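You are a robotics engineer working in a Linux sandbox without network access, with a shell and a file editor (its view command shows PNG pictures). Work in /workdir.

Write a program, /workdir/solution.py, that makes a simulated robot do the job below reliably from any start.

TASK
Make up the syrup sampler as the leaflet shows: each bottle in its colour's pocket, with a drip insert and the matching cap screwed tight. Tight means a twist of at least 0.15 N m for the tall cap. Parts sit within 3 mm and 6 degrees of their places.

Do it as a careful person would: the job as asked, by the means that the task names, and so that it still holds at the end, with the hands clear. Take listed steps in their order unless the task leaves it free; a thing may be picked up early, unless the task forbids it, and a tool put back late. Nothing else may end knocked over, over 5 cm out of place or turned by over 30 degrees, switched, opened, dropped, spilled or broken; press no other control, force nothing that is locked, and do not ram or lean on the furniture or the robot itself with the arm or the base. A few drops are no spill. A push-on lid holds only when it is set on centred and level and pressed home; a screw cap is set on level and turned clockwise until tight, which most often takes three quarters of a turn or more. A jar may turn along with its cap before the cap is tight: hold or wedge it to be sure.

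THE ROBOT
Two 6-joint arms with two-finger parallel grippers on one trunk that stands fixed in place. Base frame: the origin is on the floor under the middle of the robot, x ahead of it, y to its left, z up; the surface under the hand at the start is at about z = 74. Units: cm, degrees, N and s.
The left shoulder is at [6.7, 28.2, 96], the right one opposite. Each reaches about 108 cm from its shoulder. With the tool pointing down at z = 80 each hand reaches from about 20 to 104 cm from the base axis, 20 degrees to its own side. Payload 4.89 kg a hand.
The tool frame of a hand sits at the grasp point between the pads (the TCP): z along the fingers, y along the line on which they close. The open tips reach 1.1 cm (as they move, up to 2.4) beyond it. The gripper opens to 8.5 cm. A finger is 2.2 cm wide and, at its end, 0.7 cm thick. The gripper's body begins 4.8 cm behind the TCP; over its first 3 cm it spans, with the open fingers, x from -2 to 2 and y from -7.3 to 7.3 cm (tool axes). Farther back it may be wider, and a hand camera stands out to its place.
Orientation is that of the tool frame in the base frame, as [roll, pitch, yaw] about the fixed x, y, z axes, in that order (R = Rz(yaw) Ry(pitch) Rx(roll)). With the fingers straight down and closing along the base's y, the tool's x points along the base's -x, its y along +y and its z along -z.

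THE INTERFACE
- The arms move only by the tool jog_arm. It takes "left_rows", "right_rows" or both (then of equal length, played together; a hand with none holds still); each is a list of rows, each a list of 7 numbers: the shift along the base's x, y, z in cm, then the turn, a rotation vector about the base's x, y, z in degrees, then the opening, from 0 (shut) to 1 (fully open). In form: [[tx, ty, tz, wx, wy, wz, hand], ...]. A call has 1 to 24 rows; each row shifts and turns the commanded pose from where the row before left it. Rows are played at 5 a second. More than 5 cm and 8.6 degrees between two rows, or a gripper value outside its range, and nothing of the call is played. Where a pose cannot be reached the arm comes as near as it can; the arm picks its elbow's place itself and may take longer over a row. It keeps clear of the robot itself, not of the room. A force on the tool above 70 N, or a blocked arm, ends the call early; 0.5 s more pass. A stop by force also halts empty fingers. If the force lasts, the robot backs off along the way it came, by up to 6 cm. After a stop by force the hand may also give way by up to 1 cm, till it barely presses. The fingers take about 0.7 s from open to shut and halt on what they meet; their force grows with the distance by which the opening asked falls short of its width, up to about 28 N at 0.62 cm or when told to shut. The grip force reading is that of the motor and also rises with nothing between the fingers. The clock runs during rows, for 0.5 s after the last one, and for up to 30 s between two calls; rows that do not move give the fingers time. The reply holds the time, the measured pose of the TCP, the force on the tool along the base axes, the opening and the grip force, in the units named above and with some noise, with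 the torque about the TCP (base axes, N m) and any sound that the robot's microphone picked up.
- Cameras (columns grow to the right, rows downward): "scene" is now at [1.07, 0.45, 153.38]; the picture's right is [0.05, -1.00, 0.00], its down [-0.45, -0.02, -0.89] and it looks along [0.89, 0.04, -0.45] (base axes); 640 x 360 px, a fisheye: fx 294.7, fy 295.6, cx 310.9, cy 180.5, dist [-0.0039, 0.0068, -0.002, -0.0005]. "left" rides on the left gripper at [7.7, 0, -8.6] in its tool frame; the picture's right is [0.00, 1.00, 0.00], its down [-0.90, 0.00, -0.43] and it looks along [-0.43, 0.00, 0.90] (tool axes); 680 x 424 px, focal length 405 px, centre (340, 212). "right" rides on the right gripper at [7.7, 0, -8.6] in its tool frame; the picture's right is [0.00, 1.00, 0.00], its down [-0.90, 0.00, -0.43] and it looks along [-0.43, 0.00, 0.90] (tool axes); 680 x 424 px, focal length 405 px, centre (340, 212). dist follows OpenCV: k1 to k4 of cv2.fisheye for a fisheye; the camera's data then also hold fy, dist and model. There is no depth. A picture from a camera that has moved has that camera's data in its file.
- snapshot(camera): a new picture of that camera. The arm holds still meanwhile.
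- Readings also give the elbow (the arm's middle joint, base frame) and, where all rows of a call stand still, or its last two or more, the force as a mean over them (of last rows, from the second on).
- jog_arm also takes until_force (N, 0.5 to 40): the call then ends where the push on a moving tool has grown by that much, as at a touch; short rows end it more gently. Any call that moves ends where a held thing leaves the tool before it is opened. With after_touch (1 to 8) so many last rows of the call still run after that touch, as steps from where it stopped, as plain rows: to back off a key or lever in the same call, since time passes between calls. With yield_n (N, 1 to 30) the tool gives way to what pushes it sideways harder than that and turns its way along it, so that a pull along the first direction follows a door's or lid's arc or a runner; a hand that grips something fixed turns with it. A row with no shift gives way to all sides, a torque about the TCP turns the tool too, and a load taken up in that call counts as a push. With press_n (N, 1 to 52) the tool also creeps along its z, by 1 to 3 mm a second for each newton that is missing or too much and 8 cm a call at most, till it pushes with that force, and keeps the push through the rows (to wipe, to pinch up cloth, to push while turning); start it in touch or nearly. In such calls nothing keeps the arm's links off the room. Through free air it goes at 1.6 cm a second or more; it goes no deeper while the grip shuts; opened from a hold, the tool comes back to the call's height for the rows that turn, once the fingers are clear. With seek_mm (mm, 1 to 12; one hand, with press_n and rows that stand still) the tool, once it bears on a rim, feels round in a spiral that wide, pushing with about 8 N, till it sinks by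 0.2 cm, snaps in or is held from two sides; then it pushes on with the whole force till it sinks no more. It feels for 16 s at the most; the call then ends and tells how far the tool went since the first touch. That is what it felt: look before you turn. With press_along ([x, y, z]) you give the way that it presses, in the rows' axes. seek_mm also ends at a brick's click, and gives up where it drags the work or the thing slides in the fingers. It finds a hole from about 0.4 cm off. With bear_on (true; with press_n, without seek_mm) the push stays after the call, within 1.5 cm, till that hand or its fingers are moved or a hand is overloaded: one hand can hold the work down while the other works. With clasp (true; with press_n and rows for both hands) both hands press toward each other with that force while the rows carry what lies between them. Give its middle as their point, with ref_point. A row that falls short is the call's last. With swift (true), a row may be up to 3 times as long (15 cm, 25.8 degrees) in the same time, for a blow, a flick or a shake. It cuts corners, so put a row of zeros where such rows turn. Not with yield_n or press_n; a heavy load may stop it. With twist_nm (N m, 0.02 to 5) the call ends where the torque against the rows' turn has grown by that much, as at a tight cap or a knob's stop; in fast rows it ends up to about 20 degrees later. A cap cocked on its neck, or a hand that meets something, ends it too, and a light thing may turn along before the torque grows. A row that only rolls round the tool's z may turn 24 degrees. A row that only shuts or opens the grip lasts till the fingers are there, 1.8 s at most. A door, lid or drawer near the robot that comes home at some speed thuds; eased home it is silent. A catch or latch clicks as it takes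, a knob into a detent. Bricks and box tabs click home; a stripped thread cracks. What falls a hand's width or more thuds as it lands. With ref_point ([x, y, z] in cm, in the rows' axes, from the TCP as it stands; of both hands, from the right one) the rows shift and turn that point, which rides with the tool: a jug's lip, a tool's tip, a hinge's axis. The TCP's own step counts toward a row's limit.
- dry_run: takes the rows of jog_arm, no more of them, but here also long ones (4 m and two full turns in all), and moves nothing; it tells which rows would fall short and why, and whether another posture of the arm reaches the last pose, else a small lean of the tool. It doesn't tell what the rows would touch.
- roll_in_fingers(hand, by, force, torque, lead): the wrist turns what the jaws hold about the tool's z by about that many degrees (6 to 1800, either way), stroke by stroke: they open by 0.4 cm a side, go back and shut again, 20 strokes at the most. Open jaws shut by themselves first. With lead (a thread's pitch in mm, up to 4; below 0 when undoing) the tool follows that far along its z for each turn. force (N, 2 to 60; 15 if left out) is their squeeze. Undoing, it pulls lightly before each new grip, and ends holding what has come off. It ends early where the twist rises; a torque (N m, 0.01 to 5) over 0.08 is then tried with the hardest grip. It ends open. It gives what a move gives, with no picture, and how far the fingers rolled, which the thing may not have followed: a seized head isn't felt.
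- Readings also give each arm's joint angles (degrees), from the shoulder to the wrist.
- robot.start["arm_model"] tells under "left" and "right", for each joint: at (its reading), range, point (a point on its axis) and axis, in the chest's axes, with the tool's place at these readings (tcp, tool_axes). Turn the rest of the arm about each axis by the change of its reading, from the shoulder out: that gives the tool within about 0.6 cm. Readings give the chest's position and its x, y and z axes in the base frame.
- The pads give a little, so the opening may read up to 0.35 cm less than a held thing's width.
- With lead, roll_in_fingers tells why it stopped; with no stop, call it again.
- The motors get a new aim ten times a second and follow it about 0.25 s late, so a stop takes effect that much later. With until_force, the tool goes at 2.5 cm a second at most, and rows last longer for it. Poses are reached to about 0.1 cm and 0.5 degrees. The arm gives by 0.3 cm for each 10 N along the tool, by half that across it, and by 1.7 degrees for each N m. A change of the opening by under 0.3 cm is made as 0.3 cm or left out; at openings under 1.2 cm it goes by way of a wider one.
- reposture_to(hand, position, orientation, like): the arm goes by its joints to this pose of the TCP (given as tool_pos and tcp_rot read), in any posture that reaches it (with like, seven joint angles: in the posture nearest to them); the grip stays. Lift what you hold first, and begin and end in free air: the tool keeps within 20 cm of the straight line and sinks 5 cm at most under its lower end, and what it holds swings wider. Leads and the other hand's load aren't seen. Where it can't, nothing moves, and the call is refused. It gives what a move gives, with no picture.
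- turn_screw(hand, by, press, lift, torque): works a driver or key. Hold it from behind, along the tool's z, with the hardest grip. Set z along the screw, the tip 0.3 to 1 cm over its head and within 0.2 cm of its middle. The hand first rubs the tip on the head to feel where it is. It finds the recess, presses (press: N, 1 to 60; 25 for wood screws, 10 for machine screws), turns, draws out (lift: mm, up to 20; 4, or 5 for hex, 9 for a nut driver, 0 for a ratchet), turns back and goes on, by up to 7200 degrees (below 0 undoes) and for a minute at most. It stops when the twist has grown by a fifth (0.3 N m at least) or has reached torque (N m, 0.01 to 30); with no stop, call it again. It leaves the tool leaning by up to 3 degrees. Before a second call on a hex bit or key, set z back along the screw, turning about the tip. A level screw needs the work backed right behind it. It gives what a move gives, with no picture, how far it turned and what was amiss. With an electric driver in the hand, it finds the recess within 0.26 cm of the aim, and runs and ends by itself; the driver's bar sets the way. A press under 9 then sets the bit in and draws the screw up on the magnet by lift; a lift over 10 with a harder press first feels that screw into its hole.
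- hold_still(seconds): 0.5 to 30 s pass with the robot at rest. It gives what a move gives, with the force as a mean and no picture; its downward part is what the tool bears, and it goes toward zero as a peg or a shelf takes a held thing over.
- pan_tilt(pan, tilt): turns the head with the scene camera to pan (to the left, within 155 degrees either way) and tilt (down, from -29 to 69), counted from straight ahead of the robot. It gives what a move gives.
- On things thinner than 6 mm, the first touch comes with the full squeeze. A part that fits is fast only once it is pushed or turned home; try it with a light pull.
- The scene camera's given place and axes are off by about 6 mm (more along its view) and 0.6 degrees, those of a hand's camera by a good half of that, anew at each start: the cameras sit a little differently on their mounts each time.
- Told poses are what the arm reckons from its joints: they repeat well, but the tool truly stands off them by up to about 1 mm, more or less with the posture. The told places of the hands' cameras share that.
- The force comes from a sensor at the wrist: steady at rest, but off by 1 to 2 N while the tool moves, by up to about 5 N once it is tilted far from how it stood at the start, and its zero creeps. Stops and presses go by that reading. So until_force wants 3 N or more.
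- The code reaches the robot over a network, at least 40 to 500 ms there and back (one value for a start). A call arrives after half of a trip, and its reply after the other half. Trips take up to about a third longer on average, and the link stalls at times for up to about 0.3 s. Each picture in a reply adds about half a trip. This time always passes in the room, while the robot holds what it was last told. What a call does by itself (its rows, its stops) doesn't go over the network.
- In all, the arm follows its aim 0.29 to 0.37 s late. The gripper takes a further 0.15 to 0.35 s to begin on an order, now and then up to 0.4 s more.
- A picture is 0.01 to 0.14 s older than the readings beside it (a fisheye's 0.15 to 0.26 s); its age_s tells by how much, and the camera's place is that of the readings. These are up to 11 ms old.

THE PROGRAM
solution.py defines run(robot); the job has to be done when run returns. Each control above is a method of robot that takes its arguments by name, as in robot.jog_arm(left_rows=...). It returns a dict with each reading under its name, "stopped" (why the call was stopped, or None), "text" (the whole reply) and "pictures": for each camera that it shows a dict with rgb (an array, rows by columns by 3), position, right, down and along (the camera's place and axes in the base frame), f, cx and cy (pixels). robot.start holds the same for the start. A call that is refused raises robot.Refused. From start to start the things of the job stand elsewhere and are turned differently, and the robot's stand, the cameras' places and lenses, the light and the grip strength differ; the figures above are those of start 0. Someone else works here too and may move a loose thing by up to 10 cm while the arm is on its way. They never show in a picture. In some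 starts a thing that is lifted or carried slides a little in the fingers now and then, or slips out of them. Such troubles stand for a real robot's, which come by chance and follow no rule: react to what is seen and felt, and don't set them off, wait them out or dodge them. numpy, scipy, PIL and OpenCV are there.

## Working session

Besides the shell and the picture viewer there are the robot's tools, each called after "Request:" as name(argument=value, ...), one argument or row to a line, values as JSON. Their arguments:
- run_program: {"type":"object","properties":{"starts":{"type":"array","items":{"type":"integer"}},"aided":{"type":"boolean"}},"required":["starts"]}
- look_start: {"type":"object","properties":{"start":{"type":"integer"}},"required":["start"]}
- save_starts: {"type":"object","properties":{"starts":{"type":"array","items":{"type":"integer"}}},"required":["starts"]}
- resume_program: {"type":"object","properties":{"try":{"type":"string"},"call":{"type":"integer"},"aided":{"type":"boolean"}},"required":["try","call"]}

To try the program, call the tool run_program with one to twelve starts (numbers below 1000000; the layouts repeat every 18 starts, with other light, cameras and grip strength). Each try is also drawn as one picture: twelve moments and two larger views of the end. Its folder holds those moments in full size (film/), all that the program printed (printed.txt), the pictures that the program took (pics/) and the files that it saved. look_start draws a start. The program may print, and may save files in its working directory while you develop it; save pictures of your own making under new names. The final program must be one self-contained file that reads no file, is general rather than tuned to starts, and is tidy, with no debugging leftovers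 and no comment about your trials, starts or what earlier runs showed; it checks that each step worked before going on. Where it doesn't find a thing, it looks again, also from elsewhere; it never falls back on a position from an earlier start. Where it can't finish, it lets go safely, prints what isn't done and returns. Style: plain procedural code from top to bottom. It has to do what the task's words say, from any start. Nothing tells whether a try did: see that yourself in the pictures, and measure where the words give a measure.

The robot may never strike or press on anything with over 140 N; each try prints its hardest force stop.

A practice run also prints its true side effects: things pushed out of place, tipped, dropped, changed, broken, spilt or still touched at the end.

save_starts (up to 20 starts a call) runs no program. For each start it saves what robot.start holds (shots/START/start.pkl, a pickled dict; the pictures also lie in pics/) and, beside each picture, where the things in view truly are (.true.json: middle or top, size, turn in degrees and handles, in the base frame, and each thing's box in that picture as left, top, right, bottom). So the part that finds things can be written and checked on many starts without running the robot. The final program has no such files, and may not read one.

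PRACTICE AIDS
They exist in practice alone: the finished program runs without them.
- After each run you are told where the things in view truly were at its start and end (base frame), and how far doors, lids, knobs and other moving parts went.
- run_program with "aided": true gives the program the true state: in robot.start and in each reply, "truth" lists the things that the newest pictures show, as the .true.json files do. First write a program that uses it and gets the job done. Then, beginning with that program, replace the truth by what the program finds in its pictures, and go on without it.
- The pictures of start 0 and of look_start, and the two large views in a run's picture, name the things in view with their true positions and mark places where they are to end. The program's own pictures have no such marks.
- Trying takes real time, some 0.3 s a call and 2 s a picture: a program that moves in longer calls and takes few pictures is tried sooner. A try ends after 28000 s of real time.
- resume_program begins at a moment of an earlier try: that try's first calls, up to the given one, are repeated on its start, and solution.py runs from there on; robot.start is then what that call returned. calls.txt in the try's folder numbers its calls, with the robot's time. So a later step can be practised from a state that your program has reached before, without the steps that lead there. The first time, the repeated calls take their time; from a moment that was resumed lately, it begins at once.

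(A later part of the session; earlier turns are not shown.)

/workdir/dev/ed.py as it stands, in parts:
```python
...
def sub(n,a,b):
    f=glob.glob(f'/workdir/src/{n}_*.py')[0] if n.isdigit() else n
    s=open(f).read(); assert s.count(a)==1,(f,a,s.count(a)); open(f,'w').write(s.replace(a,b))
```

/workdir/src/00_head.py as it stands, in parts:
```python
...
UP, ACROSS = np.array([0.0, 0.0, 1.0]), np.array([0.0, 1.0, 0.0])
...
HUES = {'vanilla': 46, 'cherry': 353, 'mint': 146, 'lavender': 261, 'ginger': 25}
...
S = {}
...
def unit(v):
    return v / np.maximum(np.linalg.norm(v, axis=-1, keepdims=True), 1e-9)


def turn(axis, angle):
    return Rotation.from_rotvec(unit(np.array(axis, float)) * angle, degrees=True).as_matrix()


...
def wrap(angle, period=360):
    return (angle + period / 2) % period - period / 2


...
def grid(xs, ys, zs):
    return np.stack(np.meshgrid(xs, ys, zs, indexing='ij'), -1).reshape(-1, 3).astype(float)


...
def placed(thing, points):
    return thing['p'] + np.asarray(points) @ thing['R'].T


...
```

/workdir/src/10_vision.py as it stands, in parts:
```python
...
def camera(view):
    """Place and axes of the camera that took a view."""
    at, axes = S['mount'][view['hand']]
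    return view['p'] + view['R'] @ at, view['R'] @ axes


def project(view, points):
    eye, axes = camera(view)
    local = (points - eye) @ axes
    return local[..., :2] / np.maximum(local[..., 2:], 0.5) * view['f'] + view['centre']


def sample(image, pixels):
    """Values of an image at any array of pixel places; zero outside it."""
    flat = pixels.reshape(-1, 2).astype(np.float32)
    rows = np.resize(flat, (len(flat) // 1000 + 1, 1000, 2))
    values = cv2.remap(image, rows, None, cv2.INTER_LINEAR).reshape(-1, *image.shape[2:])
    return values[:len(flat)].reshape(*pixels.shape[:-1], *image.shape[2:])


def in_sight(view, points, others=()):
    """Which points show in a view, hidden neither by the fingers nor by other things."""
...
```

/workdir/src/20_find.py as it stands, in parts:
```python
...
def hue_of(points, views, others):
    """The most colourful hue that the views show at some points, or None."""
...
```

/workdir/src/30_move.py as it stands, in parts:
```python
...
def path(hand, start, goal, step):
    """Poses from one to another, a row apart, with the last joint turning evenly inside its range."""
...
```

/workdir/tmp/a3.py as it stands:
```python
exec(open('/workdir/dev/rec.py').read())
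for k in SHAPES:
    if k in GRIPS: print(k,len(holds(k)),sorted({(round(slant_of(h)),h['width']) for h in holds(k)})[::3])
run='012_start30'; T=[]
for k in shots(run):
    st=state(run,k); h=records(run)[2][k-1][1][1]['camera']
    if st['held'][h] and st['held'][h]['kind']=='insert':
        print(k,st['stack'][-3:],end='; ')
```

```bash
cd /workdir; cat src/50_plan* src/70_job*
```

```text
# ---------------------------------------------------------------- planning

@lru_cache(maxsize=None)
def holds(kind):
    """The ways to hold a thing, each as its pose in the tool's axes."""
    found = []
    for height, width, roll, bite, cost in GRIPS[kind]:
        fingers = dict(shape=make_shape(finger_solids(width + 0.3), pitch=9), p=np.zeros(3), R=np.eye(3))
        for slant, aside, _ in grid(range(-150, 151, 10), [0, -0.5, 0.5] if kind == 'insert' else [0], [0]):
            R = turn(ACROSS, 180 + slant) @ turn(UP, roll)
            held = make_thing(kind, [aside, 0, finger_reach(width) - bite] - height * R[:, 2], R)
            if distance(fingers, placed(held, held['shape']['at'])).min() > 0.12:
                found.append(dict(held, width=width, roll=roll, cost=cost + abs(aside)))
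    return found


def slant_of(held):
    return angle_between(held['R'][:, 2], -UP)


def ready(held, leeway=1):
    """Whether a part is held so that it can go straight into its place."""
    return slant_of(held) < MOST_SLANT[held['kind']] + leeway and held['width'] == GRIPS[held['kind']][0][1]


def pose_for(held, foot, axes):
    """The tool's pose that brings a held part to a place, with the pads closing along the given y axis."""
    R = axes @ axes_along(held['R'][:, 2], ACROSS).T
    return foot - R @ held['p'], R


def strain(hand, p, R):
    """How awkward a pose is for the arm."""
    return ((angle_between(R[:, 2], -UP) / 45) ** 2 + abs(roll_of(hand, p, R)) / 300
            + 0.15 * max(0, stretch(hand, p, R[:, 2]) - 76))


def tightness(hand, p, R, opening, held, others):
    """How cramped the fingers are at a pose, shut and open, and on the way up from it; inf if they don't fit."""
    below = [other for other in others if other['kind'] in ('board', 'ring')]
    beside = [other for other in others if other['kind'] not in ('board', 'ring')]
    over = min(clearance(hand, p, R, width, below) for width in (held['width'], opening))
    if over < 0.14:
        return np.inf
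    around = clearance(hand, p, R, held['width'], beside, floor=0)
    for lift in (0, 1.5, 3, 6):
        if around < 0.12:
            break
        around = min(around, clearance(hand, p + lift * UP, R, opening, beside, floor=0))
    tips = hand_points(round(opening, 1))[:, :3] @ R.T
    if around < 0.12 or min(distance(in_world(held, -lift * UP, R), tips).min() for lift in (0.7, 1.4, 2.5, 4)) < 0.12:
        return np.inf
    return 5 * max(0, 0.5 - over) + 3 * max(0, 1 - around) + 0.2 * (3 - around)


def grasps(hand, part, others, charge, count=1):
    """The best few grasps of a part. charge tells the extra cost of a hold, inf if it is of no use."""
    kind, axis = part['kind'], part['R'][:, 2]
    if kind in ('bottle', 'caddy'):
        axes = part['R']
    else:
        axes = axes_along(axis, np.cross(UP, axis) if abs(axis[2]) < 0.999 else ACROSS)
    turned = np.array([axes @ turn(UP, roll) for roll in range(0, 360, {'bottle': 90, 'caddy': 180}.get(kind, 15))])
    failed = [R for spot, R in S['failed'] if np.linalg.norm(spot - middle(part)) < 1.5]
    options, found = [], []
    for held in holds(kind):
        extra, frames = held['cost'] + charge(held), turned @ held['R'].T
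        for R in frames[(frames[:, 2, 2] < -0.45) & (np.abs(frames[:, 2, 1]) < 0.3) & (extra < np.inf)]:
            p = part['p'] - R @ held['p']
            if reachable(hand, p, R) and reachable(hand, p + 4 * UP, R):
                repeats = sum(abs(R[:, 1] @ old[:, 1]) > 0.9 and R[:, 2] @ old[:, 2] > 0.98 for old in failed)
                options.append(dict(hand=hand, held=held, p=p, R=R, cost=extra + strain(hand, p, R) + 8 * abs(R[2, 1]) + 2 * repeats))
    for grasp in sorted(options, key=lambda grasp: grasp['cost']):
        if len(found) >= count and grasp['cost'] >= found[count - 1]['cost']:
            break
        trials = [(extra + tightness(hand, grasp['p'], grasp['R'], grasp['held']['width'] + play, grasp['held'], others), play)
                  for extra, play in ((0, 1.3), (1, 0.7))]
        cost, play = min(trials)
        if cost < np.inf:
            found.append(dict(grasp, cost=grasp['cost'] + cost, opening=grasp['held']['width'] + play))
            found.sort(key=lambda grasp: grasp['cost'])
    return found[:count]


def on_table(points, margin):
    """Which points lie at most so far outside the area that the two boards span."""
    corners = np.vstack([placed(things[0], things[0]['shape']['corners']) for things in S['boards'].values()])
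    sides = ConvexHull(corners[:, :2]).equations
    return (points[..., :2] @ sides[:, :2].T + sides[:, 2]).max(-1) < margin


def free_spots(hands, near, others):
    """Roomy level places within easy reach of the hands, each with its height, the best first."""
    spots = grid(np.arange(44, 96, 2), np.arange(-56, 66, 2), [TABLE])
    level = on_table(spots, -4)
    for board in (things[0] for things in S['boards'].values()):
        outside = (np.abs((spots - board['p']) @ board['R'])[:, :2] - [16, 11]).max(1)
        spots[outside < 0, 2] += 0.8
        level &= np.abs(outside) > 5
    spots = spots[level]
    room = np.min([distance(other, spots + 0.5 * UP) for other in others if other['kind'] != 'board'], 0)
    cost = 0.04 * np.linalg.norm(spots - near, axis=1) - np.minimum(room, 10)
    for hand in hands:
        cost += 0.3 * np.maximum(0, np.linalg.norm((spots - arm_base(hand))[:, :2], axis=1) - 72)
    chosen = []
    for spot in spots[room > 3][np.argsort(cost[room > 3])]:
        if len(chosen) < 4 and all(np.linalg.norm(spot - other) > 7 for other in chosen):
            chosen.append(spot)
    return chosen


def landing_cost(held, tilt):
    """How badly a hold suits putting the part down at a tilt, for the lean of the hand and its room over the table."""
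    costs = [np.inf]
    for sign in (-1, 1):
        p, R = pose_for(held, np.zeros(3), turn(ACROSS, sign * tilt))
        part, points = in_world(held, p, R), hand_points(round(held['width'], 1))
        over = (p[2] + points[:, :3] @ R[2] - points[:, 3]).min() - placed(part, part['shape']['corners'])[:, 2].min()
        if R[2, 2] < -0.45 and over > 0.15:
            costs.append((angle_between(R[:, 2], -UP) / 45) ** 2 + 5 * max(0, 0.5 - over))
    return min(costs)


def landings(hand, held, tilt, users, near, others):
    """Ways to put a held part down at a tilt, a few for each free spot."""
    for spot in free_spots({hand, *users[:1]}, near, others):
        options = []
        for yaw, sign, _ in grid(range(0, 360, 30), [-1, 1] if tilt else [1], [0]):
            p, R = pose_for(held, np.zeros(3), turn(UP, yaw) @ turn(ACROSS, sign * tilt))
            part = in_world(held, p, R)
            shift = spot - np.r_[middle(part)[:2], placed(part, part['shape']['corners'])[:, 2].min()]
            p, part = p + shift, dict(part, p=part['p'] + shift)
            if R[2, 2] < -0.44 and reachable(hand, p, R) and reachable(hand, p + 4 * UP, R):
                away = part['R'][:, 2] @ unit((spot - arm_base(users[0])) * [1, 1, 0])
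                cost = strain(hand, p, R) + away + tightness(hand, p, R, held['width'] + 1.3, held, others)
                if cost < np.inf and min(distance(other, placed(part, part['shape']['corners'])).min()
                                         for other in others if other['kind'] != 'board') > 1:
                    options.append(dict(p=p, R=R, part=part, cost=cost))
        yield from sorted(options, key=lambda landing: landing['cost'])[:2]


def plan(part, users, relays, others):
    """The grasp that begins to get a part ready in one of the users' hands, putting it down so many times on the way."""
    if not relays:
        for hand in users:
            for grasp in grasps(hand, part, others, lambda held: slant_of(held) / 15 if ready(held) else np.inf):
                return grasp
        return None
    for hand in sorted(SIDE, key=lambda hand: hand != users[0]):
        for tilt in PUT_DOWN[part['kind']]:
            for grasp in grasps(hand, part, others, lambda held: landing_cost(held, tilt), 3):
                for landing in islice(landings(hand, grasp['held'], tilt, users, part['p'], others), 3):
                    if plan(landing['part'], users, relays - 1, others):
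                        return grasp
    return None


def pocket_stretch(hand, caddy):
    """How far an arm stretches to work over each pocket."""
    return np.array([stretch(hand, np.r_[pocket[:2], TABLE + 19]) for pocket in placed(caddy, POCKETS)])


def open_pockets(part):
    """The pockets that still lack a part like this."""
    return [i for i in range(5) if (part['kind'], i) not in S['seated'] and part['colour'] in (None, S['colours'][i])]


def users_of(part):
    """The hand that is to fit a part: the one on its side, if that can work over the part's pocket."""
    hands = sorted(SIDE, key=lambda hand: (hand == 'left') != (part['kind'] == 'bottle'))
    able = [hand for hand in hands if pocket_stretch(hand, S['caddy'])[open_pockets(part) or [2]].min() < 80.3]
    return (able or hands)[:1]


def caddy_places(caddy, others):
    """Free places for the caddy, first those near it where both hands reach all pockets with ease."""
    spots = grid(np.arange(52, 84, 1.5), np.arange(-14, 18, 1.5), [TABLE])
    rim = SHAPES['caddy']['at'][::4] * [1, 1, 0] + 0.4 * UP
    options = []
    for spin in range(-90, 90, 10):
        R = turn(UP, spin) @ caddy['R']
        points = spots[:, None] + rim @ R.T
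        free = on_table(points, 5).all(1) & on_table(spots, -3)
        for other in others:
            free[free] = distance(other, points[free]).min(1) > {'board': 1.2, 'leaflet': 11}.get(other['kind'], 2.5)
        for spot in spots[free]:
            thing = dict(caddy, p=spot, R=R)
            worst = max(pocket_stretch(hand, thing).max() for hand in SIDE)
            options.append((3 * max(0, worst - 76.5) + 0.2 * np.linalg.norm(spot - caddy['p']) + abs(spin) / 30, thing))
    return [thing for _, thing in sorted(options, key=lambda option: option[0])]


# ---------------------------------------------------------------- the job

def choose(parts, least_relays=0):
    """Of some loose parts, the one that is easiest to get ready, with its first grasp."""
    for relays in range(least_relays, 4):
        moves = [(part, plan(part, users_of(part), relays, scene(part))) for part in parts]
        moves = [move for move in moves if move[1]]
        if moves:
            return min(moves, key=lambda move: move[1]['cost'])
    return None, None


def take_up(hand, part, least_relays=0):
    """Look closely at a part and pick it up. Gives the hand that holds it, or None if no grasp fits after all."""
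    take_turn(hand)
    part, grasp = choose([inspect(hand, part)], least_relays)
    if not grasp:
        return None
    take_turn(grasp['hand'])
    pick(part, grasp)
    verify_hold(grasp['hand'])
    return grasp['hand']


def deliver(hand):
    """Fit the held part into its place, or put it down for a better grasp."""
    held, reach = S['held'][hand], pocket_stretch(hand, S['caddy'])
    pockets = sorted((i for i in open_pockets(held) if reach[i] < 80.3), key=lambda i: -reach[i])
    if not pockets or not ready(held, LEEWAY[held['kind']]):
        put_down(hand)
        return
    pocket = pockets[-1] if slant_of(held) > 8 else pockets[0]
    S['pending'] = held['kind'], pocket
    set_in(hand, pocket)
    if held['kind'] == 'cap':
        screw_on(hand, pocket)
    else:
        let_go(hand)
    confirm(hand, held['kind'], pocket)
    S['pending'] = None


def wanted_parts(kind):
    return [part for part in S['loose'] if part['kind'] == kind and open_pockets(part)]


def search(kind):
    """Look over the table, place by place, till a part of this kind turns up that is still needed."""
    own = 'left' if kind == 'bottle' else 'right'
    around = [(0, 0), (-14, 0), (14, 0), (0, -24), (0, 24), (-14, -28), (14, -28), (-14, 28), (14, 28),
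              (0, -50 * SIDE[own]), (0, -72 * SIDE[own])]
    for x, y in around:
        spot = S['boards'][own][0]['p'] + [x, y, 0]
        hand = 'left' if spot[1] > 5 else 'right'
        take_turn(hand)
        try:
            refresh_parts(look_around(hand, spot, 24), spot, 22)
        except Setback:
            continue
        if wanted_parts(kind):
            return
    S['searches'] += 1


def clear_way(part):
    """Take a closer look at a part that can't be grasped, and move its nearest neighbour away."""
    hand = min(SIDE, key=lambda hand: stretch(hand, part['p']))
    take_turn(hand)
    part = inspect(hand, part)
    if choose([part])[0]:
        return
    for neighbour in sorted(S['loose'], key=lambda thing: distance(thing, middle(part)))[1:]:
        grasp = distance(neighbour, middle(part)) < 9 and choose([neighbour], 1)[1]
        if grasp:
            hand = take_up(grasp['hand'], neighbour, 1)
            if hand:
                put_down(hand)
            return
    raise Setback(f"the {part['kind']} can not be grasped where it is")


def fit_next(kind):
    """Get one more part of a kind into its place, or one step nearer to that."""
    parts = wanted_parts(kind)
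    part, grasp = choose(parts)
    if not parts:
        search(kind)
    elif not part:
        clear_way(parts[S['setbacks'] % len(parts)])
    else:
        hand = take_up(grasp['hand'], part)
        if hand:
            deliver(hand)


def recover():
    """After a setback: get clear, put down what is held, and look again where it happened."""
    hand, spot = S['turn'], S['aim'][S['turn']][0] * [1, 1, 0] + TABLE * UP
    held, pending, S['pending'] = S['held'][hand], S['pending'], None
    if S['aim'][hand][0][2] < TABLE + 16:
        rise(hand, 4)
    if held and held['kind'] == 'caddy':
        put_caddy_down(hand)
    elif held:
        check_held(hand, snap(hand))
        put_down(hand)
    if len(S['boards']) == 2:
        if not S['caddy'] or distance(S['caddy'], spot) < 12:
            check_caddy(hand)
        refresh_parts(look_around(hand, spot, 22), spot, 20)
    if pending and not held and not any(distance(part, seat_of(*pending) + UP) < 1 for part in S['loose']):
        confirm(hand, *pending)


def missing():
    return [(kind, i) for kind in ('bottle', 'insert', 'cap') for i in range(5) if (kind, i) not in S['seated']]


def advance():
    """Do the next step of the job."""
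    for hand in SIDE:
        if hand not in S['boards']:
            take_turn(hand)
            views = calibrate(hand)
            S['colours'] = S['colours'] or read_pockets(views)
            survey_board(hand)
            return
    if S['seated'] or not draw_caddy_near():
        fit_next(missing()[0][0])


def withdraw(hand):
    """Leave the hand empty and clear of the work."""
    if S['held'][hand]:
        set_down_as_held(hand)
    park(hand)


def run(robot):
    S.update(robot=robot, reply=robot.start, turn='left', white={}, blur=dict.fromkeys(SIDE, 12),
             mount=dict.fromkeys(SIDE, (CAMERA_AT, CAMERA_AXES)))
    S.update(aim={hand: measured(hand) for hand in SIDE}, grip=dict.fromkeys(SIDE, 1.0), held=dict.fromkeys(SIDE))
    S.update(fixed=[], boards={}, leaflet=None, keep_out=[], caddy=None, colours=None, loose=[], seated={}, twists={})
    S.update({'failed': [], 'pending': None, 'setbacks': 0, 'searches': 0, 'caddy moves': 0})
    upset = False
    for _ in range(150):
        if not missing() or S['setbacks'] > 30 or S['searches'] > 1:
            break
        try:
            if upset:
                recover()
            else:
                advance()
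            upset = False
        except (Setback, robot.Refused) as trouble:
            print('Setback:', trouble)
            upset = True
            S['setbacks'] += 1
    for hand in sorted(SIDE, key=lambda hand: hand != S['turn']):
        try:
            withdraw(hand)
        except (Setback, robot.Refused) as trouble:
            print('Setback:', trouble)
    for kind, i in missing():
        print(f'Not done: the {kind} of pocket {i + 1}')
    for i in range(5):
        if ('cap', i) in S['seated'] and S['twists'].get(i, 0) <= TIGHT_ENOUGH:
            print(f'Not done: the cap of pocket {i + 1} may not be tight')
```

```bash
cd /workdir; cat src/60_handle*; cat dev/build.sh dev/wrap.py dev/ed.py dev/lg.sh dev/sum.py
```

```text
# ---------------------------------------------------------------- picking up and putting down

def creep(hand, p, R, slow, force=4):
    """Go over a pose and down to it, slowly for the last stretch, and stop at a touch. Gives how far above it the tool ended."""
    S['aim'][hand] = start = measured(hand)
    over, near = (np.r_[p[:2], start[0][2]], R), (p + min(slow, start[0][2] - p[2]) * UP, R)
    follow(hand, path(hand, start, over, 0.5) + path(hand, over, near, 0.5) + path(hand, near, (p, R), 0.15), until_force=force)
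    return reading(hand, 'tool_pos')[2] - p[2]


def headroom(part, p, R):
    """How far the hand has to rise from a grasp of a part to be clear of it."""
    return max(2.5, placed(part, part['shape']['corners'])[:, 2].max() + 1.2 - (p + 2.4 * R[:, 2])[2])


def inspect(hand, part):
    """Look at a loose part from close by. Gives it with its true pose."""
    centre = middle(part)
    views = look_around(hand, centre, 11.5 if part['kind'] == 'bottle' else 6.5, (-50, 50))
    alike = [thing for thing in refresh_parts(views, centre, 7)
             if thing['kind'] == part['kind'] and np.linalg.norm(middle(thing) - centre) < 3]
    if not alike:
        S['loose'] = [thing for thing in S['loose'] if thing is not part]
        raise Setback(f"the {part['kind']} is not where it was")
    return min(alike, key=lambda thing: np.linalg.norm(middle(thing) - centre))


def take_hold(hand, held, colour):
    S['held'][hand] = dict(held, colour=colour, gripped=dict(p=held['p'], R=held['R']))


def pick(part, grasp):
    """Take a thing with a planned grasp and lift it a little."""
    hand, p, R = grasp['hand'], grasp['p'], grasp['R']
    travel(hand, p + headroom(part, p, R) * UP, R, grasp['opening'])
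    view, again, hiding = snap(hand), dict(part), standing(part)
    fit([again], [view], [0.2, 0.2, 1e-3, 1e-3, 1e-3, 2], hiding)
    shift = middle(again) - middle(part)
    if support(again, [view], hiding) < 0.3 or np.linalg.norm(shift) > 0.45:
        raise Setback(f"the {part['kind']} is no longer where it was")
    S['failed'].append((middle(part), R))
    if creep(hand, p + shift / 2, R, 0.6, 6) > 0.35:
        raise Setback('the fingers met something on their way down')
    set_fingers(hand, 0)
    width = float(reading(hand, 'opening'))
    held = next((held for held in [grasp['held']] + holds(part['kind']) if -0.35 < width - held['width'] < 0.3), None)
    if not held or held is not grasp['held'] and part['kind'] != 'bottle':
        set_fingers(hand, max(grasp['opening'], width + 0.6))
        raise Setback(f"the fingers didn't close on the {part['kind']}")
    if held is not grasp['held']:
        held = dict(held, p=grasp['held']['p'], R=axes_along(grasp['held']['R'][:, 2], ACROSS) @ turn(UP, held['roll']))
    take_hold(hand, held, part['colour'])
    S['loose'] = [thing for thing in S['loose'] if thing is not part]
    if part is S['caddy']:
        S['caddy'] = None
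    if rise(hand, 2.5, 0.5):
        raise Setback(f"the {part['kind']} didn't come free")
    S['failed'].pop()


def verify_hold(hand):
    """Look at the part in the fingers, against another background if need be."""
    for _ in range(3):
        if check_held(hand, snap(hand)):
            return
        p, R = S['aim'][hand]
        travel(hand, *lifted(hand, (p, tool_axes(hand, p, R[:, 2], 0.5 * roll_of(hand, p, R))), p[2] + 4))
    raise Setback('the part in the fingers is not to be made out')


def let_go(hand):
    """Open the fingers a little and draw the hand up and clear. Gives the part as it was let go."""
    held, S['held'][hand] = S['held'][hand], None
    part = in_world(held, *measured(hand))
    set_fingers(hand, held['width'] + 1.3)
    rise(hand, headroom(part, *S['aim'][hand]), 0.8)
    return part


def land(hand, foot, axes):
    """Carry the held thing to a place on the table and set it down there."""
    p, R = pose_for(S['held'][hand], foot, axes)
    travel(hand, p + 2 * UP, R)
    check_held(hand, snap(hand))
    amended = pose_for(S['held'][hand], foot, axes)
    if angle_between(amended[1][:, 2], R[:, 2]) > 12:
        raise Setback('the part has turned in the fingers')
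    if creep(hand, amended[0] - 0.15 * UP, amended[1], 0.9, 3) > 0.9:
        S['keep_out'].append(make_thing('cap', foot, np.eye(3)))
        raise Setback('something is in the way where the part was to go')
    return let_go(hand)


def put_down(hand):
    """Put the held part where it can best be taken again."""
    held, others = S['held'][hand], scene()
    users, chosen = users_of(held), None
    options = ((relays, landing) for relays in range(3) for tilt in PUT_DOWN[held['kind']]
               for landing in islice(landings(hand, held, tilt, users, S['aim'][hand][0], others), 4))
    for relays, landing in options:
        chosen = chosen or landing
        if plan(landing['part'], users, relays, others):
            chosen = landing
            break
    if not chosen:
        part = set_down_as_held(hand)
    else:
        part = land(hand, chosen['part']['p'], axes_along(chosen['part']['R'][:, 2], chosen['R'][:, 1]))
    S['loose'].append(dict(part, merit=0))


def set_down_as_held(hand):
    """Lower whatever the hand holds onto a free place, just as it is held, and let go."""
    p, R = S['aim'][hand]
    for spot in free_spots([hand], p, scene())[:1]:
        p = np.r_[spot[:2], TABLE + 11]
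        R = tool_axes(hand, p, -UP, 0)
        travel(hand, p, R)
    creep(hand, np.r_[p[:2], TABLE + 2], R, 2)
    return let_go(hand)


def put_caddy_down(hand):
    """Set the held caddy down at the best place that the hand can take it to."""
    held, others = S['held'][hand], scene()
    here = in_world(held, *S['aim'][hand])
    here.update(p=np.r_[here['p'][:2], TABLE], R=axes_along(UP, here['R'][:, 1]))
    for place in caddy_places(here, others) + [here]:
        axes = axes_along(UP, place['R'][:, 1] * np.sign(held['R'][1, 1]))
        p, R = pose_for(held, place['p'], axes)
        if place is here or reachable(hand, p, R) and tightness(hand, p, R, held['width'] + 1.3, held, others) < np.inf:
            break
    land(hand, place['p'], axes)
    S['caddy'] = place
    check_caddy(hand)


def draw_caddy_near():
    """Move the empty caddy if the hands can't reach all of its pockets where it stands."""
    def worst(caddy):
        return max(pocket_stretch(hand, caddy).max() for hand in SIDE)

    if worst(S['caddy']) < 79.8 or S['caddy moves'] > 3:
        return False
    places = caddy_places(S['caddy'], scene(S['caddy']))
    if not places or worst(places[0]) > worst(S['caddy']) - 0.5:
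        return False
    S['caddy moves'] += 1
    hand = min(SIDE, key=lambda hand: max(0, stretch(hand, S['caddy']['p']) - 76) + (hand != S['turn']))
    take_turn(hand)
    refresh_parts(check_caddy(hand), S['caddy']['p'], 20)
    found = grasps(hand, S['caddy'], scene(S['caddy']), lambda held: slant_of(held) / 10 if slant_of(held) < 35 else np.inf)
    if found:
        pick(S['caddy'], found[0])
        put_caddy_down(hand)
    return bool(found)


# ---------------------------------------------------------------- assembling

def seat_of(kind, pocket):
    """Where the foot of a part is set on."""
    if kind == 'bottle':
        return placed(S['caddy'], POCKETS[pocket])
    return S['seated']['bottle', pocket]['p'] + SEAT[kind] * UP


def track_bottle(pocket, views):
    """Refit a bottle in its pocket. False if it isn't there."""
    old = S['seated']['bottle', pocket]
    bottle, hiding = dict(old), standing(old)
    fit([bottle], views, [0.3, 0.3, 0.1, 1e-3, 1e-3, 2], hiding)
    if support(bottle, views, hiding) < 0.3 or np.linalg.norm(bottle['p'] - old['p']) > 0.6:
        return False
    shift = (bottle['p'] - old['p']) * [1, 1, 0]
    for (_, index), thing in S['seated'].items():
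        thing['p'] = thing['p'] + shift * (index == pocket)
    return True


def way_in(hand, pocket):
    """The axes in which the held part best goes into its place, and the tool's pose above that."""
    held, options = S['held'][hand], []
    foot = seat_of(held['kind'], pocket)
    neighbours = scene(*[thing for (_, index), thing in S['seated'].items() if index == pocket])
    wanted = -165 if held['kind'] == 'cap' else 100 * np.sign(roll_of(hand, *S['aim'][hand]))
    for yaw in range(0, 360, 180 if held['kind'] == 'bottle' else 15):
        axes = axes_along(UP, S['caddy']['R'] @ turn(UP, yaw)[:, 1])
        high, low = (pose_for(held, at, axes) for at in (np.r_[foot[:2], HOVER], foot))
        if reachable(hand, *high) and reachable(hand, *low) and clearance(hand, *high, 5, scene()) > 1:
            room = clearance(hand, *low, held['width'] + 1.3, neighbours)
            cost = abs(roll_of(hand, *low) - wanted) / 100 + strain(hand, *high) + 5 * max(0, 0.8 - room)
            options.append((cost, axes, high))
    if not options:
        raise Setback(f"the {held['kind']} can not be brought over its pocket")
    return min(options, key=lambda option: option[0])[1:]


def hover(hand, pocket):
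    """Bring the held part over its pocket and measure both. Gives the axes in which it is to go in."""
    kind, views = S['held'][hand]['kind'], []
    axes, (p, R) = way_in(hand, pocket)
    roll = roll_of(hand, p, R)
    opposite = tool_axes(hand, p, R[:, 2], np.clip(roll - 180 * np.sign(roll), -168, 168))
    for frame in (opposite, R):
        if frame is R or clearance(hand, p, frame, 5, scene(), S['held'][hand]) > 1:
            travel(hand, p, frame)
            follow(hand, [(p, frame)] * 2)
            views.append(snap(hand))
    if not check_held(hand, views[-1]) or not ready(S['held'][hand], LEEWAY[kind]):
        raise Setback(f'the {kind} does not sit right in the fingers')
    if S['held'][hand]['colour'] != (None if kind == 'insert' else S['colours'][pocket]):
        raise Setback(f'the {kind} is of another colour')
    for view in views:
        view['free'] = view['free'] * uncovered(view, in_world(S['held'][hand], view['p'], view['R']))
    if not track_caddy(views):
        raise Setback('the caddy is not where it was')
    if kind != 'bottle' and not track_bottle(pocket, views):
        raise Setback('the bottle is not to be seen in its pocket')
    across = S['caddy']['R'][:, 1]
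    return axes_along(UP, across * np.sign(across @ axes[:, 1])) if kind == 'bottle' else axes


def feel_in(hand):
    """Feel round on a rim till the held part sinks in."""
    rows = {hand + '_rows': [[0, 0, 0, 0, 0, 0, S['grip'][hand]]] * 3}
    S['reply'] = S['robot'].jog_arm(**rows, press_n=8, seek_mm=5, press_along=[0, 0, -1])
    S['aim'][hand] = measured(hand)
    follow(hand, [S['aim'][hand]] * 2)


def set_in(hand, pocket):
    """Lower the held part into its place, with a new look and aim whenever it stays on the rim."""
    kind = S['held'][hand]['kind']
    for _ in range(4):
        axes = hover(hand, pocket)
        p, R = pose_for(S['held'][hand], seat_of(kind, pocket) - 0.12 * UP, axes)
        if 0.35 < creep(hand, p, R, ENTRY[kind] + 0.8) < ENTRY[kind] + 0.6:
            if kind == 'bottle':
                creep(hand, p, R, ENTRY[kind], 12)
            else:
                feel_in(hand)
        if reading(hand, 'tool_pos')[2] - p[2] < 0.45:
            return
        rise(hand, 3)
    raise Setback(f'the {kind} does not go in')


def twist(hand, poses=()):
    """Play poses, hold still, and give the torque with which the cap resists being turned clockwise."""
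    follow(hand, [*poses, *[poses[-1] if poses else S['aim'][hand]] * 3])
    return reading(hand, 'wrist_torque')[2]


def screw_poses(hand, centre, angle, step):
    """Poses that turn the tool clockwise about the upright through a centre, and sink with the thread."""
    p, R = S['aim'][hand]
    angles = np.linspace(0, angle, int(np.ceil(abs(angle) / step)) + 1)[1:]
    return [(centre + turn(UP, -a) @ (p - centre) - PITCH * a / 360 * UP, turn(UP, -a) @ R) for a in angles]


def regrip(hand, centre):
    """Let go of a cap on its neck, roll back, and take it again squarely. Gives the twist that the empty hand reads."""
    set_fingers(hand, CAP_WIDTH + 0.9)
    S['aim'][hand] = start = measured(hand)
    p = np.r_[centre[:2], start[0][2]]
    square, back = ((p, tool_axes(hand, p, -UP, roll)) for roll in (roll_of(hand, *start), -165))
    glide(hand, path(hand, start, square, 1) + path(hand, square, back, 1))
    idle = twist(hand)
    set_fingers(hand, 0)
    if abs(reading(hand, 'opening') - CAP_WIDTH) > 0.35:
        raise Setback("the fingers didn't close on the cap again")
    return idle


def screw_on(hand, pocket):
    """Turn the cap that is held on its neck till it is tight, note the twist that it took, and let go."""
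    cap, S['held'][hand] = in_world(S['held'][hand], *S['aim'][hand]), None
    centre, idle, turned, reached = middle(cap), None, 0, 0
    try:
        while True:
            start = roll_of(hand, *S['aim'][hand])
            stopped = follow(hand, screw_poses(hand, centre, max(120 - start, 8), 8), twist_nm=0.1)
            for _ in range(15 if stopped and idle is not None else 0):
                reached = twist(hand, screw_poses(hand, centre, 3, 3)) - idle
                if reached > TIGHT:
                    break
            turned += max(30, roll_of(hand, *S['aim'][hand]) - start)
            if reached > TIGHT_ENOUGH or turned > MOST_TURN:
                break
            centre = seat_of('cap', pocket)
            idle = regrip(hand, centre)
        S['twists'][pocket] = reached
    finally:
        set_fingers(hand, CAP_WIDTH + 1.3)
        rise(hand, 3.5, 0.8)


def grip_cap(hand, cap):
    """Take hold of a cap that sits on its neck."""
    held = min(holds('cap'), key=lambda held: slant_of(held) + held['cost'])
    p = middle(cap) + middle(held)[2] * UP
    R = tool_axes(hand, p, -UP, -165)
    travel(hand, p + 3.5 * UP, R, CAP_WIDTH + 1.3)
    if creep(hand, p, R, 0.6, 6) > 0.35:
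        raise Setback('the fingers met something on their way down')
    set_fingers(hand, 0)
    take_hold(hand, held, cap['colour'])


def unscrew(hand):
    """Undo the held cap and lift it off."""
    S['reply'] = S['robot'].roll_in_fingers(hand=hand, by=-MOST_TURN, force=30, lead=-10 * PITCH)
    S['aim'][hand] = measured(hand)
    set_fingers(hand, 0)
    rise(hand, 3, 0.3)


def examine(hand, kind, pocket):
    """See from two sides how a part sits in its place. Gives it, and how far it is off."""
    sunk, roll = (kind == 'cap') * THREAD * UP, roll_of(hand, *S['aim'][hand])
    top = seat_of(kind, pocket) - sunk + SHAPES[kind]['corners'][:, 2].max() * UP
    views = look_around(hand, top, 7, (roll, roll - 150 * np.sign(roll)))
    colour = None if kind == 'insert' else S['colours'][pocket]
    if not track_caddy(views, [make_thing(kind, seat_of(kind, pocket), S['caddy']['R'], colour)]):
        raise Setback('the caddy is not where it was')
    due = make_thing(kind, seat_of(kind, pocket) - sunk, S['caddy']['R'], colour)
    trials = [dict(due, p=due['p'] + lift * UP) for lift in (0, 0.6)]
    for part in trials:
        fit([part], views, [0.3, 0.3, 0.3, 4, 4, 2], standing(), reaches=(0.5, 0.5, 0.3, 0.3, 0.15, 0.15, 0.08))
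        part['merit'] = support(part, views, standing())
    part = max(trials, key=lambda part: part['merit'])
    if part['merit'] < 0.55:
        raise Setback(f'the {kind} is not to be seen in its place')
    return part, part['p'] - due['p'] + (part['R'] - due['R']) @ part['shape']['middle']


def confirm(hand, kind, pocket):
    """Count a part as done if it sits in its place, a cap only if it is tight as well. Else see to it."""
    for attempt in range(3):
        part, off = examine(hand, kind, pocket)
        square = np.linalg.norm(off[:2]) < 0.3 and angle_between(part['R'][:, 2], UP) < 5.5
        tight = kind != 'cap' or S['twists'].get(pocket, 0) > TIGHT_ENOUGH
        if square and abs(off[2]) < 0.3 and (tight or attempt == 2):
            foot = seat_of(kind, pocket) + off * [1, 1, 0] * (kind == 'bottle') - (kind == 'cap') * THREAD * UP
            S['seated'][kind, pocket] = make_thing(kind, foot, S['caddy']['R'], part['colour'])
            return
        if kind != 'cap':
            S['loose'].append(part)
            break
        grip_cap(hand, part)
        if not square or pocket in S['twists'] and off[2] > 0.3:
            S['twists'].pop(pocket, None)
            unscrew(hand)
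            break
        screw_on(hand, pocket)
    raise Setback(f'the {kind} is not seated')


#!/bin/bash
# build.sh [dev]
cd /workdir; cat src/*.py > solution.py
if [ "$1" = dev ]; then cat dev/wrap.py >> solution.py; fi
python3 -m py_compile solution.py && wc -l solution.py


# ================================================================ development wrapper
import pickle as _pk, time as _tm, traceback as _tb, sys as _sys
np.set_printoptions(precision=2, suppress=True, linewidth=220, legacy='1.25')
_D = dict(n=0, pics=0, truth=[], log=None, depth=0, hook=None)


def _log(*a):
    print(f"{_D['n']:4d} p{_D['pics']:<3d} {S.get('reply', {}).get('time_s', 0):6.1f} " + '  ' * _D['depth'], *a, file=_D['log'], flush=True)


def _err(t):
    key = {'caddy': 'caddy', 'bottle': ' bottle', 'cap': 'tall cap', 'insert': 'insert'}[t['kind']]
    c = [u for u in _D['truth'] if key in u['name']]
    if not c:
        return ''
    u = min(c, key=lambda u: np.linalg.norm(middle(t) - u['centre']))
    return f" [err {middle(t) - u['centre']} tilt {u['tilt']}{' ' + u['name'][7:10] if t['kind'] == 'bottle' else ''}]"


def _th(t):
    return t and f"{t['kind']}/{t['colour']} {middle(t)} tilt {angle_between(t['R'][:, 2], UP):.0f} m{t.get('merit', 0):.2f}{_err(t)}"


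def _state():
    strip = lambda t: {k: (np.copy(v) if k in 'pR' else v) for k, v in t.items() if k not in ('shape', 'views')} if t else t
    return dict(white=dict(S['white']), blur=dict(S['blur']), mount=dict(S['mount']), colours=S['colours'], caddy=strip(S['caddy']),
                fixed=[strip(t) for t in S['fixed']], loose=[strip(t) for t in S['loose']], seated={k: strip(t) for k, t in S['seated'].items()},
                held={k: strip(t) for k, t in S['held'].items()}, reply={k: v for k, v in S['reply'].items() if k not in ('pictures', 'text')},
                stack=[f.name for f in _tb.extract_stack() if not f.name.startswith(('_', '<'))])


class _Robot:
    def __init__(self, robot):
        self.robot, self.start, self.Refused = robot, robot.start, robot.Refused
        self.rec = None if _D.get('out') else open('rec.pkl', 'wb')
        self.keep('start', {}, robot.start)

    def keep(self, name, kw, r):
        if self.rec:
            r = dict(r, pictures={h: {k: v for k, v in q.items() if k != 'rgb'} for h, q in r.get('pictures', {}).items()})
            _pk.dump((name, kw, r, _state() if name == 'snapshot' else None), self.rec)
            self.rec.flush()

    def __getattr__(self, name):
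        def _call(**kw):
            _D['n'] += 1
            try:
                r = getattr(self.robot, name)(**kw)
            except self.Refused as e:
                _log('REFUSED', name, e)
                self.keep('refused', kw, dict(text=str(e)))
                raise
            self.keep(name, kw, r)
            if name == 'snapshot':
                _D['pics'] += 1
                _D['truth'] = r.get('truth') or []
            else:
                extra = [l[:160] for l in r['text'].split('\n') if l and not l.startswith(('left_', 'right_', 'chest', 'head', 'time_s', 'left joints', 'right joints', 'truth'))]
                h = S['turn']
                if (extra and name == 'jog_arm') or r['stopped'] or _D.get('verbose'):
                    _log('.', {k: v for k, v in kw.items() if 'rows' not in k}, r[h + '_tool_pos'], 'roll', r[h + '_joint angles'][-1], 'F', r[h + '_ft_force'], 'T', r[h + '_wrist_torque'], 'o', r[h + '_opening'], extra)
            return r
        return _call


def _trace(name, before=None, after=None, verbose=False):
    f = globals()[name]

    def _g(*a, **k):
        if before:
            _log(name, before(*a, **k))
            _D['depth'] += 1
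        _D['verbose'] = _D.get('verbose', 0) + verbose
        t0 = _tm.process_time()
        try:
            r = f(*a, **k)
        except Setback as e:
            if not getattr(e, 'told', 0):
                e.told = 1
                _log('SETBACK', e, '@', '>'.join(x.name for x in _tb.extract_tb(e.__traceback__) if not x.name.startswith('_')))
            raise
        finally:
            _D['depth'] -= bool(before)
            _D['verbose'] -= verbose
        if after:
            _log(name, '->', after(r, *a, **k), f'({_tm.process_time() - t0:.1f}s)')
        return r
    globals()[name] = _g


_w = lambda h: in_world(S['held'][h], *measured(h))
_hd = lambda h: f"p {S['held'][h]['p']} axis {S['held'][h]['R'][:, 2]} {S['held'][h]['colour']} o {reading(h, 'opening')}{_err(_w(h))}"
_trace('advance')
_trace('recover', lambda: '')
_trace('search', lambda k: k)
_trace('clear_way', lambda k: _th(k))
_trace('calibrate', None, lambda r, h: f"{h} mount {S['mount'][h][0] - CAMERA_AT} {_th(S['caddy'])} leaflet {S['leaflet'] and (S['leaflet']['p'], S['leaflet']['R'][:, 0])}")
_trace('read_pockets', None, lambda r, v: r)
_trace('survey_board', None, lambda r, h: f"{S['boards'][h][0]['p']} rings {len(S['boards'][h]) - 1}" + ''.join('\n' + ' ' * 24 + _th(t) for t in S['loose'] if h == 'right' or 1))
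_trace('check_caddy', None, lambda r, h: _th(S['caddy']))
_trace('inspect', None, lambda r, h, p: f"{_th(r)} was {middle(p)}; loose {len(S['loose'])}")
_trace('pick', lambda p, g: f"{p['kind']} {g['hand']} cost {g['cost']:.1f} slant {slant_of(g['held']):.0f} lean {angle_between(g['R'][:, 2], -UP):.0f} roll {roll_of(g['hand'], g['p'], g['R']):.0f} open {g['opening']:.1f}", lambda r, p, g: _hd(g['hand']))
_trace('check_held', None, lambda r, h, v: f"{r} {_hd(h)} sup {support(in_world(S['held'][h], v['p'], v['R']), [v]):.2f}")
_trace('creep', None, lambda r, h, *a: f"{r:.2f} F {reading(h, 'ft_force')}")
_trace('land', lambda h, f, a: f'{f} tilt {angle_between(a[:, 2], UP):.0f}')
_trace('set_in', lambda h, i: f'{i} {S["colours"][i]}')
_trace('hover', None, lambda r, h, i: f"roll {roll_of(h, *S['aim'][h]):.0f} {_th(S['seated'].get(('bottle', i)) or S['caddy'])}")
_trace('screw_on', lambda h, i: i, lambda r, h, i: f"{S['twists'][i]:.2f}", True)
_trace('confirm', None, lambda *a: '')
_trace('examine', None, lambda r, h, k, i: f'{_th(r[0])} off {r[1]}')
_trace('feel_in', None, lambda r, h: S['reply']['text'][-1:], True)
_trace('unscrew', lambda h: '', None, True)
_trace('set_down_as_held', lambda h: '')
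_run = run


def run(robot):
    _D.update(n=0, pics=0, depth=0, log=open('log.txt', 'w') if not _D.get('out') else _D['out'])
    try:
        _run(_Robot(robot))
    except BaseException:
        _log(_tb.format_exc())
        raise
    _log('END missing', missing())
import glob
def sub(n,a,b):
    f=glob.glob(f'/workdir/src/{n}_*.py')[0] if n.isdigit() else n
    s=open(f).read(); assert s.count(a)==1,(f,a,s.count(a)); open(f,'w').write(s.replace(a,b))
#!/bin/bash
# lg.sh run from to [pattern]
awk -v a=$2 -v b=$3 '$1>=a && $1<=b' /workdir/runs/$1*/log.txt | grep -E "${4:-.}" | sed -E 's/\([0-9.]+s\)//; s/ +/ /g; s/\[ /[/g; s/ \]/]/g; s/\/None//; s/ m0.00//; s/ None//; s/\[.stopped in row ([0-9]+) \([a-z]+ hand\): (.{0,30}).*/ STOP\1 \2/; s/axis //; s/check_held -> /held /; s/until_force/uf/' | cut -c1-${W:-170}
import sys,glob,re
for d in sorted(glob.glob('/workdir/runs/'+sys.argv[1]+'*')):
    L=open(d+'/log.txt').read().split('\n'); s=int(d.split('start')[1]); out=[]
    for l in L:
        w=l.split()
        if len(w)<4: continue
        if w[3]=='pick' and w[4]!='->': out.append(' '+w[4][:3].replace('bot','B').replace('ins','I').replace('cap','C').replace('cad','K')+(f"{w[9]}/{w[11]}" if w[9]!='0' or w[11]!='0' else ''))
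        elif w[3]=='land': out.append('L'+w[-1])
        elif w[3]=='hover': out.append('h')
        elif w[3]=='feel_in': out.append('f')
        elif w[3]=='screw_on' and w[4]=='->': out.append('t'+w[5][2:])
        elif w[3]=='confirm': out.append('+')
        elif w[3]=='SETBACK': out.append(f"![{w[0]} {' '.join(w[5:w.index('@')])[:28]}]")
        elif w[3] in ('search','clear_way','unscrew','set_down_as_held','REFUSED','Traceback'): out.append(f'<{w[0]} {w[3]}>')
        elif w[3]=='END': out.append(' END '+' '.join(w[5:])[:40])
    print(s,f'L{s%18}',''.join(out)[:900])
```

```bash
cd /workdir; cat > /tmp/e1.py <<'EOF'
import sys; sys.path.insert(0,'dev')
from ed import sub
sub('20','''def hue_of(points, views, others):
    """The most colourful hue that the views show at some points, or None."""
    colours = np.vstack([sample(view['rgb'], project(view, points[in_sight(view, points, others)])) for view in views])
    if len(colours) < 4:
        return None
    hsv = cv2.cvtColor(colours[None], cv2.COLOR_RGB2HSV)[0]
    hues = hsv[hsv[:, 1] * hsv[:, 2] >= np.median(hsv[:, 1] * hsv[:, 2]), 0]
    return hues[np.abs(wrap(hues[:, None] - hues)).sum(1).argmin()]


def label_colour(bottle, views, others):
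    band = grid([1.85], np.linspace(-1.1, 1.1, 9), [5.5, 5.7, 5.9])
    hue = hue_of(placed(bottle, np.vstack([band @ turn(UP, a).T for a in range(0, 360, 90)])), views, [*others, bottle])
    return None if hue is None else min(HUES, key=lambda colour: abs(wrap(hue - HUES[colour])))
''','''def hue_of(points, normals, views, others):
    """The most colourful hue that the views show at some points of a surface, or None."""
    colours = []
    for view in views:
        facing = (unit(camera(view)[0] - points) * normals).sum(1) > 0.3
        colours += list(sample(view['rgb'], project(view, points[facing & in_sight(view, points, others)])))
    if len(colours) < 4:
        return None
    hsv = cv2.cvtColor(np.array([colours]), cv2.COLOR_RGB2HSV)[0]
    hsv = hsv[hsv[:, 1] * hsv[:, 2] >= np.median(hsv[:, 1] * hsv[:, 2])]
    return hsv[np.abs(wrap(hsv[:, :1] - hsv[:, 0])).sum(1).argmin(), 0] if np.median(hsv[:, 1]) > 0.25 else None


def label_colour(bottle, views, others):
    """The colour of the band on a bottle's label, or None if the views don't show it."""
    band, sides = grid([1.85], np.linspace(-1.1, 1.1, 9), [5.5, 5.7, 5.9]), [turn(UP, a) for a in range(0, 360, 90)]
    normals = np.repeat([bottle['R'] @ side[:, 0] for side in sides], len(band), 0)
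    hue = hue_of(placed(bottle, np.vstack([band @ side.T for side in sides])), normals, views, [*others, bottle])
    if hue is None:
        return None
    miss, colour = min((abs(wrap(hue - HUES[colour])), colour) for colour in HUES)
    return colour if miss < 20 else None
''')
sub('40',"hue_of(placed(S['caddy'], patch + [x, 0, 0]), views, [])","hue_of(placed(S['caddy'], patch + [x, 0, 0]), UP, views, [])")
EOF
python3 /tmp/e1.py; dev/build.sh dev; cat dev/rec.py dev/t11.py dev/a3.py; ls runs | tail -20; du -sh runs; df -h /workdir | tail -1
```

```text
1868 solution.py
exec(open('/workdir/dev/off.py').read())
import functools
np.set_printoptions(precision=2,suppress=True,linewidth=200,legacy='1.25')
@functools.lru_cache(None)
def records(run):
    d=glob.glob(f'/workdir/runs/{run}*')[0]; R=[]
    with open(d+'/rec.pkl','rb') as f:
        try:
            while 1: R.append(pickle.load(f))
        except (EOFError,pickle.UnpicklingError): pass
    P=sorted((f for f in glob.glob(d+'/pics/*.png') if not f.split('/')[-1].startswith('000')),key=lambda f:int(f.split('/')[-1].split('_')[0]))
    return d,R,[(i,r) for i,r in enumerate(R) if r[0]=='snapshot'],P
def shots(run): return range(1,len(records(run)[2])+1)
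def stack(run,k): return records(run)[2][k-1][1][3]['stack']
def state(run,k): return records(run)[2][k-1][1][3]
def shot(run,k,load_state=True):
    """k-th snapshot (1-based, = p number in the log after it); sets S as it was."""
    d,R,N,P=records(run); i,(name,kw,r,st)=N[k-1]; h=kw['camera']
    f=lambda t:t and dict(t,shape=SHAPES[t['kind']],views=None)
    if load_state:
        S.update(white=dict(st['white']),blur=dict(st['blur']),mount=dict(st['mount']),colours=st['colours'],caddy=f(st['caddy']),fixed=[f(t) for t in st['fixed']],loose=[f(t) for t in st['loose']],
             seated={a:f(t) for a,t in st['seated'].items()},held={a:f(t) for a,t in st['held'].items()},keep_out=[],failed=[])
    S['reply']=st['reply']
    q=dict(r['pictures'][h],rgb=cv2.imread(P[k-1])[...,::-1]); o=float(reading(h,'opening'))
    v=make_view(h,q,*measured(h),o); v.update(truth=r.get('truth') or [],opening=o,call=i,stack=st['stack']); return v
def nearest_true(v,t):
    key={'caddy':'caddy','bottle':' bottle','cap':'tall cap','insert':'insert'}[t['kind']]
    c=[u for u in v['truth'] if key in u['name']]
    return min(c,key=lambda u:np.linalg.norm(middle(t)-u['centre'])) if c else None
exec(open('/workdir/dev/rec.py').read())
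def surveys(run):
    ks=[k for k in shots(run) if 'survey_board' in stack(run,k)]
    for h in SIDE:
        kk=[k for k in ks if records(run)[2][k-1][1][1]['camera']==h][-4:]
        if kk:
            V=[shot(run,k) for k in kk]; shot(run,kk[-1]+1); yield h,V
for d in sorted(glob.glob('/workdir/runs/'+sys.argv[1]+'*'))[int(sys.argv[2])::2]:
    run=d.split('/')[-1]; line=f'{run[4:]} L{int(run.split("start")[1])%18}'
    for h,V in surveys(run):
        B=S['fixed']+[S['caddy']]; bd=[t for t in B if t['kind']=='board'][h=='right']; t0=time.process_time()
        F=find_parts(V,bd['p'],30,B)
        T={(u['name'],tuple(u['centre'])):u for v in V for u in v['truth'] if kind_of(u) in (('bottle',) if h=='left' else ('cap','insert'))}
        line+=f' | {h[0]} {len(F)}/{len(T)} {time.process_time()-t0:.0f}s min '+' '.join(f"{min([f['merit'] for f in F if f['kind']==k],default=0):.2f}" for k in (('bottle',) if h=='left' else ('cap','insert')))
        A=[u for v in V for u in v['truth']]
        for u in T.values():
            if not any(f['kind']==kind_of(u) and np.linalg.norm(middle(f)-u['centre'])<.6 and abs(tl(f)-u['tilt'])<12 for f in F): line+=f" MISS {u['name'][-8:]} {u['centre']} t{u['tilt']}"
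        for f in F:
            if np.linalg.norm(compare(f,A)[1])>.6: line+=f" FALSE {f['kind']} {middle(f)} {f['merit']:.2f}"
        if h=='left':
            line+=f" cup {len(find_cups(V,bd['p']+[30,0,0]))} {len(find_cups(V,bd['p']+[-5,22,0]))}"
    print(line,flush=True)
exec(open('/workdir/dev/rec.py').read())
run=sys.argv[1]; kind=sys.argv[2]; T=[]; g=None; E=[]
for k in shots(run):
    st=state(run,k); h=records(run)[2][k-1][1][1]['camera']; H=st['held'][h]
    if not H: g=None; continue
    if H['kind']!=kind: continue
    g=g or dict(p=H['p'],R=H['R'])
    v=shot(run,k); S['held'][h].setdefault('gripped',g); t0=time.process_time(); ok=check_held(h,v); w=in_world(S['held'][h],v['p'],v['R']); u=nearest_true(v,w)
    if kind=='insert': w['shape']=SHAPES['insert close up']; v['maps']['insert']=v['maps']['ring']
    if u: print(k,int(ok),(middle(w)-u['centre'])@v['R'],f"{tl(w):.0f}/{u['tilt']} s{support(w,[v]):.2f}",end=' | '); E.append((middle(w)-u['centre'])@v['R'])
    if str(k) in sys.argv[3:]: T.append(draw(v,[w],5 if kind=='insert' else 2,(project(v,middle(w)),np.array([36,36] if kind=='insert' else [100,100])),gamma=.7))
print(time.process_time()-t0,np.mean(E,0),np.std(E,0))
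if T: mont(T,4,'/workdir/tmp/a.png')
009_start35
010_start0
010_start30
010_start34
011_start30
012_start30
013_start30
014_start30
015_start108
015_start109
015_start110
015_start111
015_start112
015_start113
015_start114
015_start115
015_start116
015_start117
015_start118
015_start119
1.7G	runs
/dev/vda        252G  3.6G   78G   5% /
```

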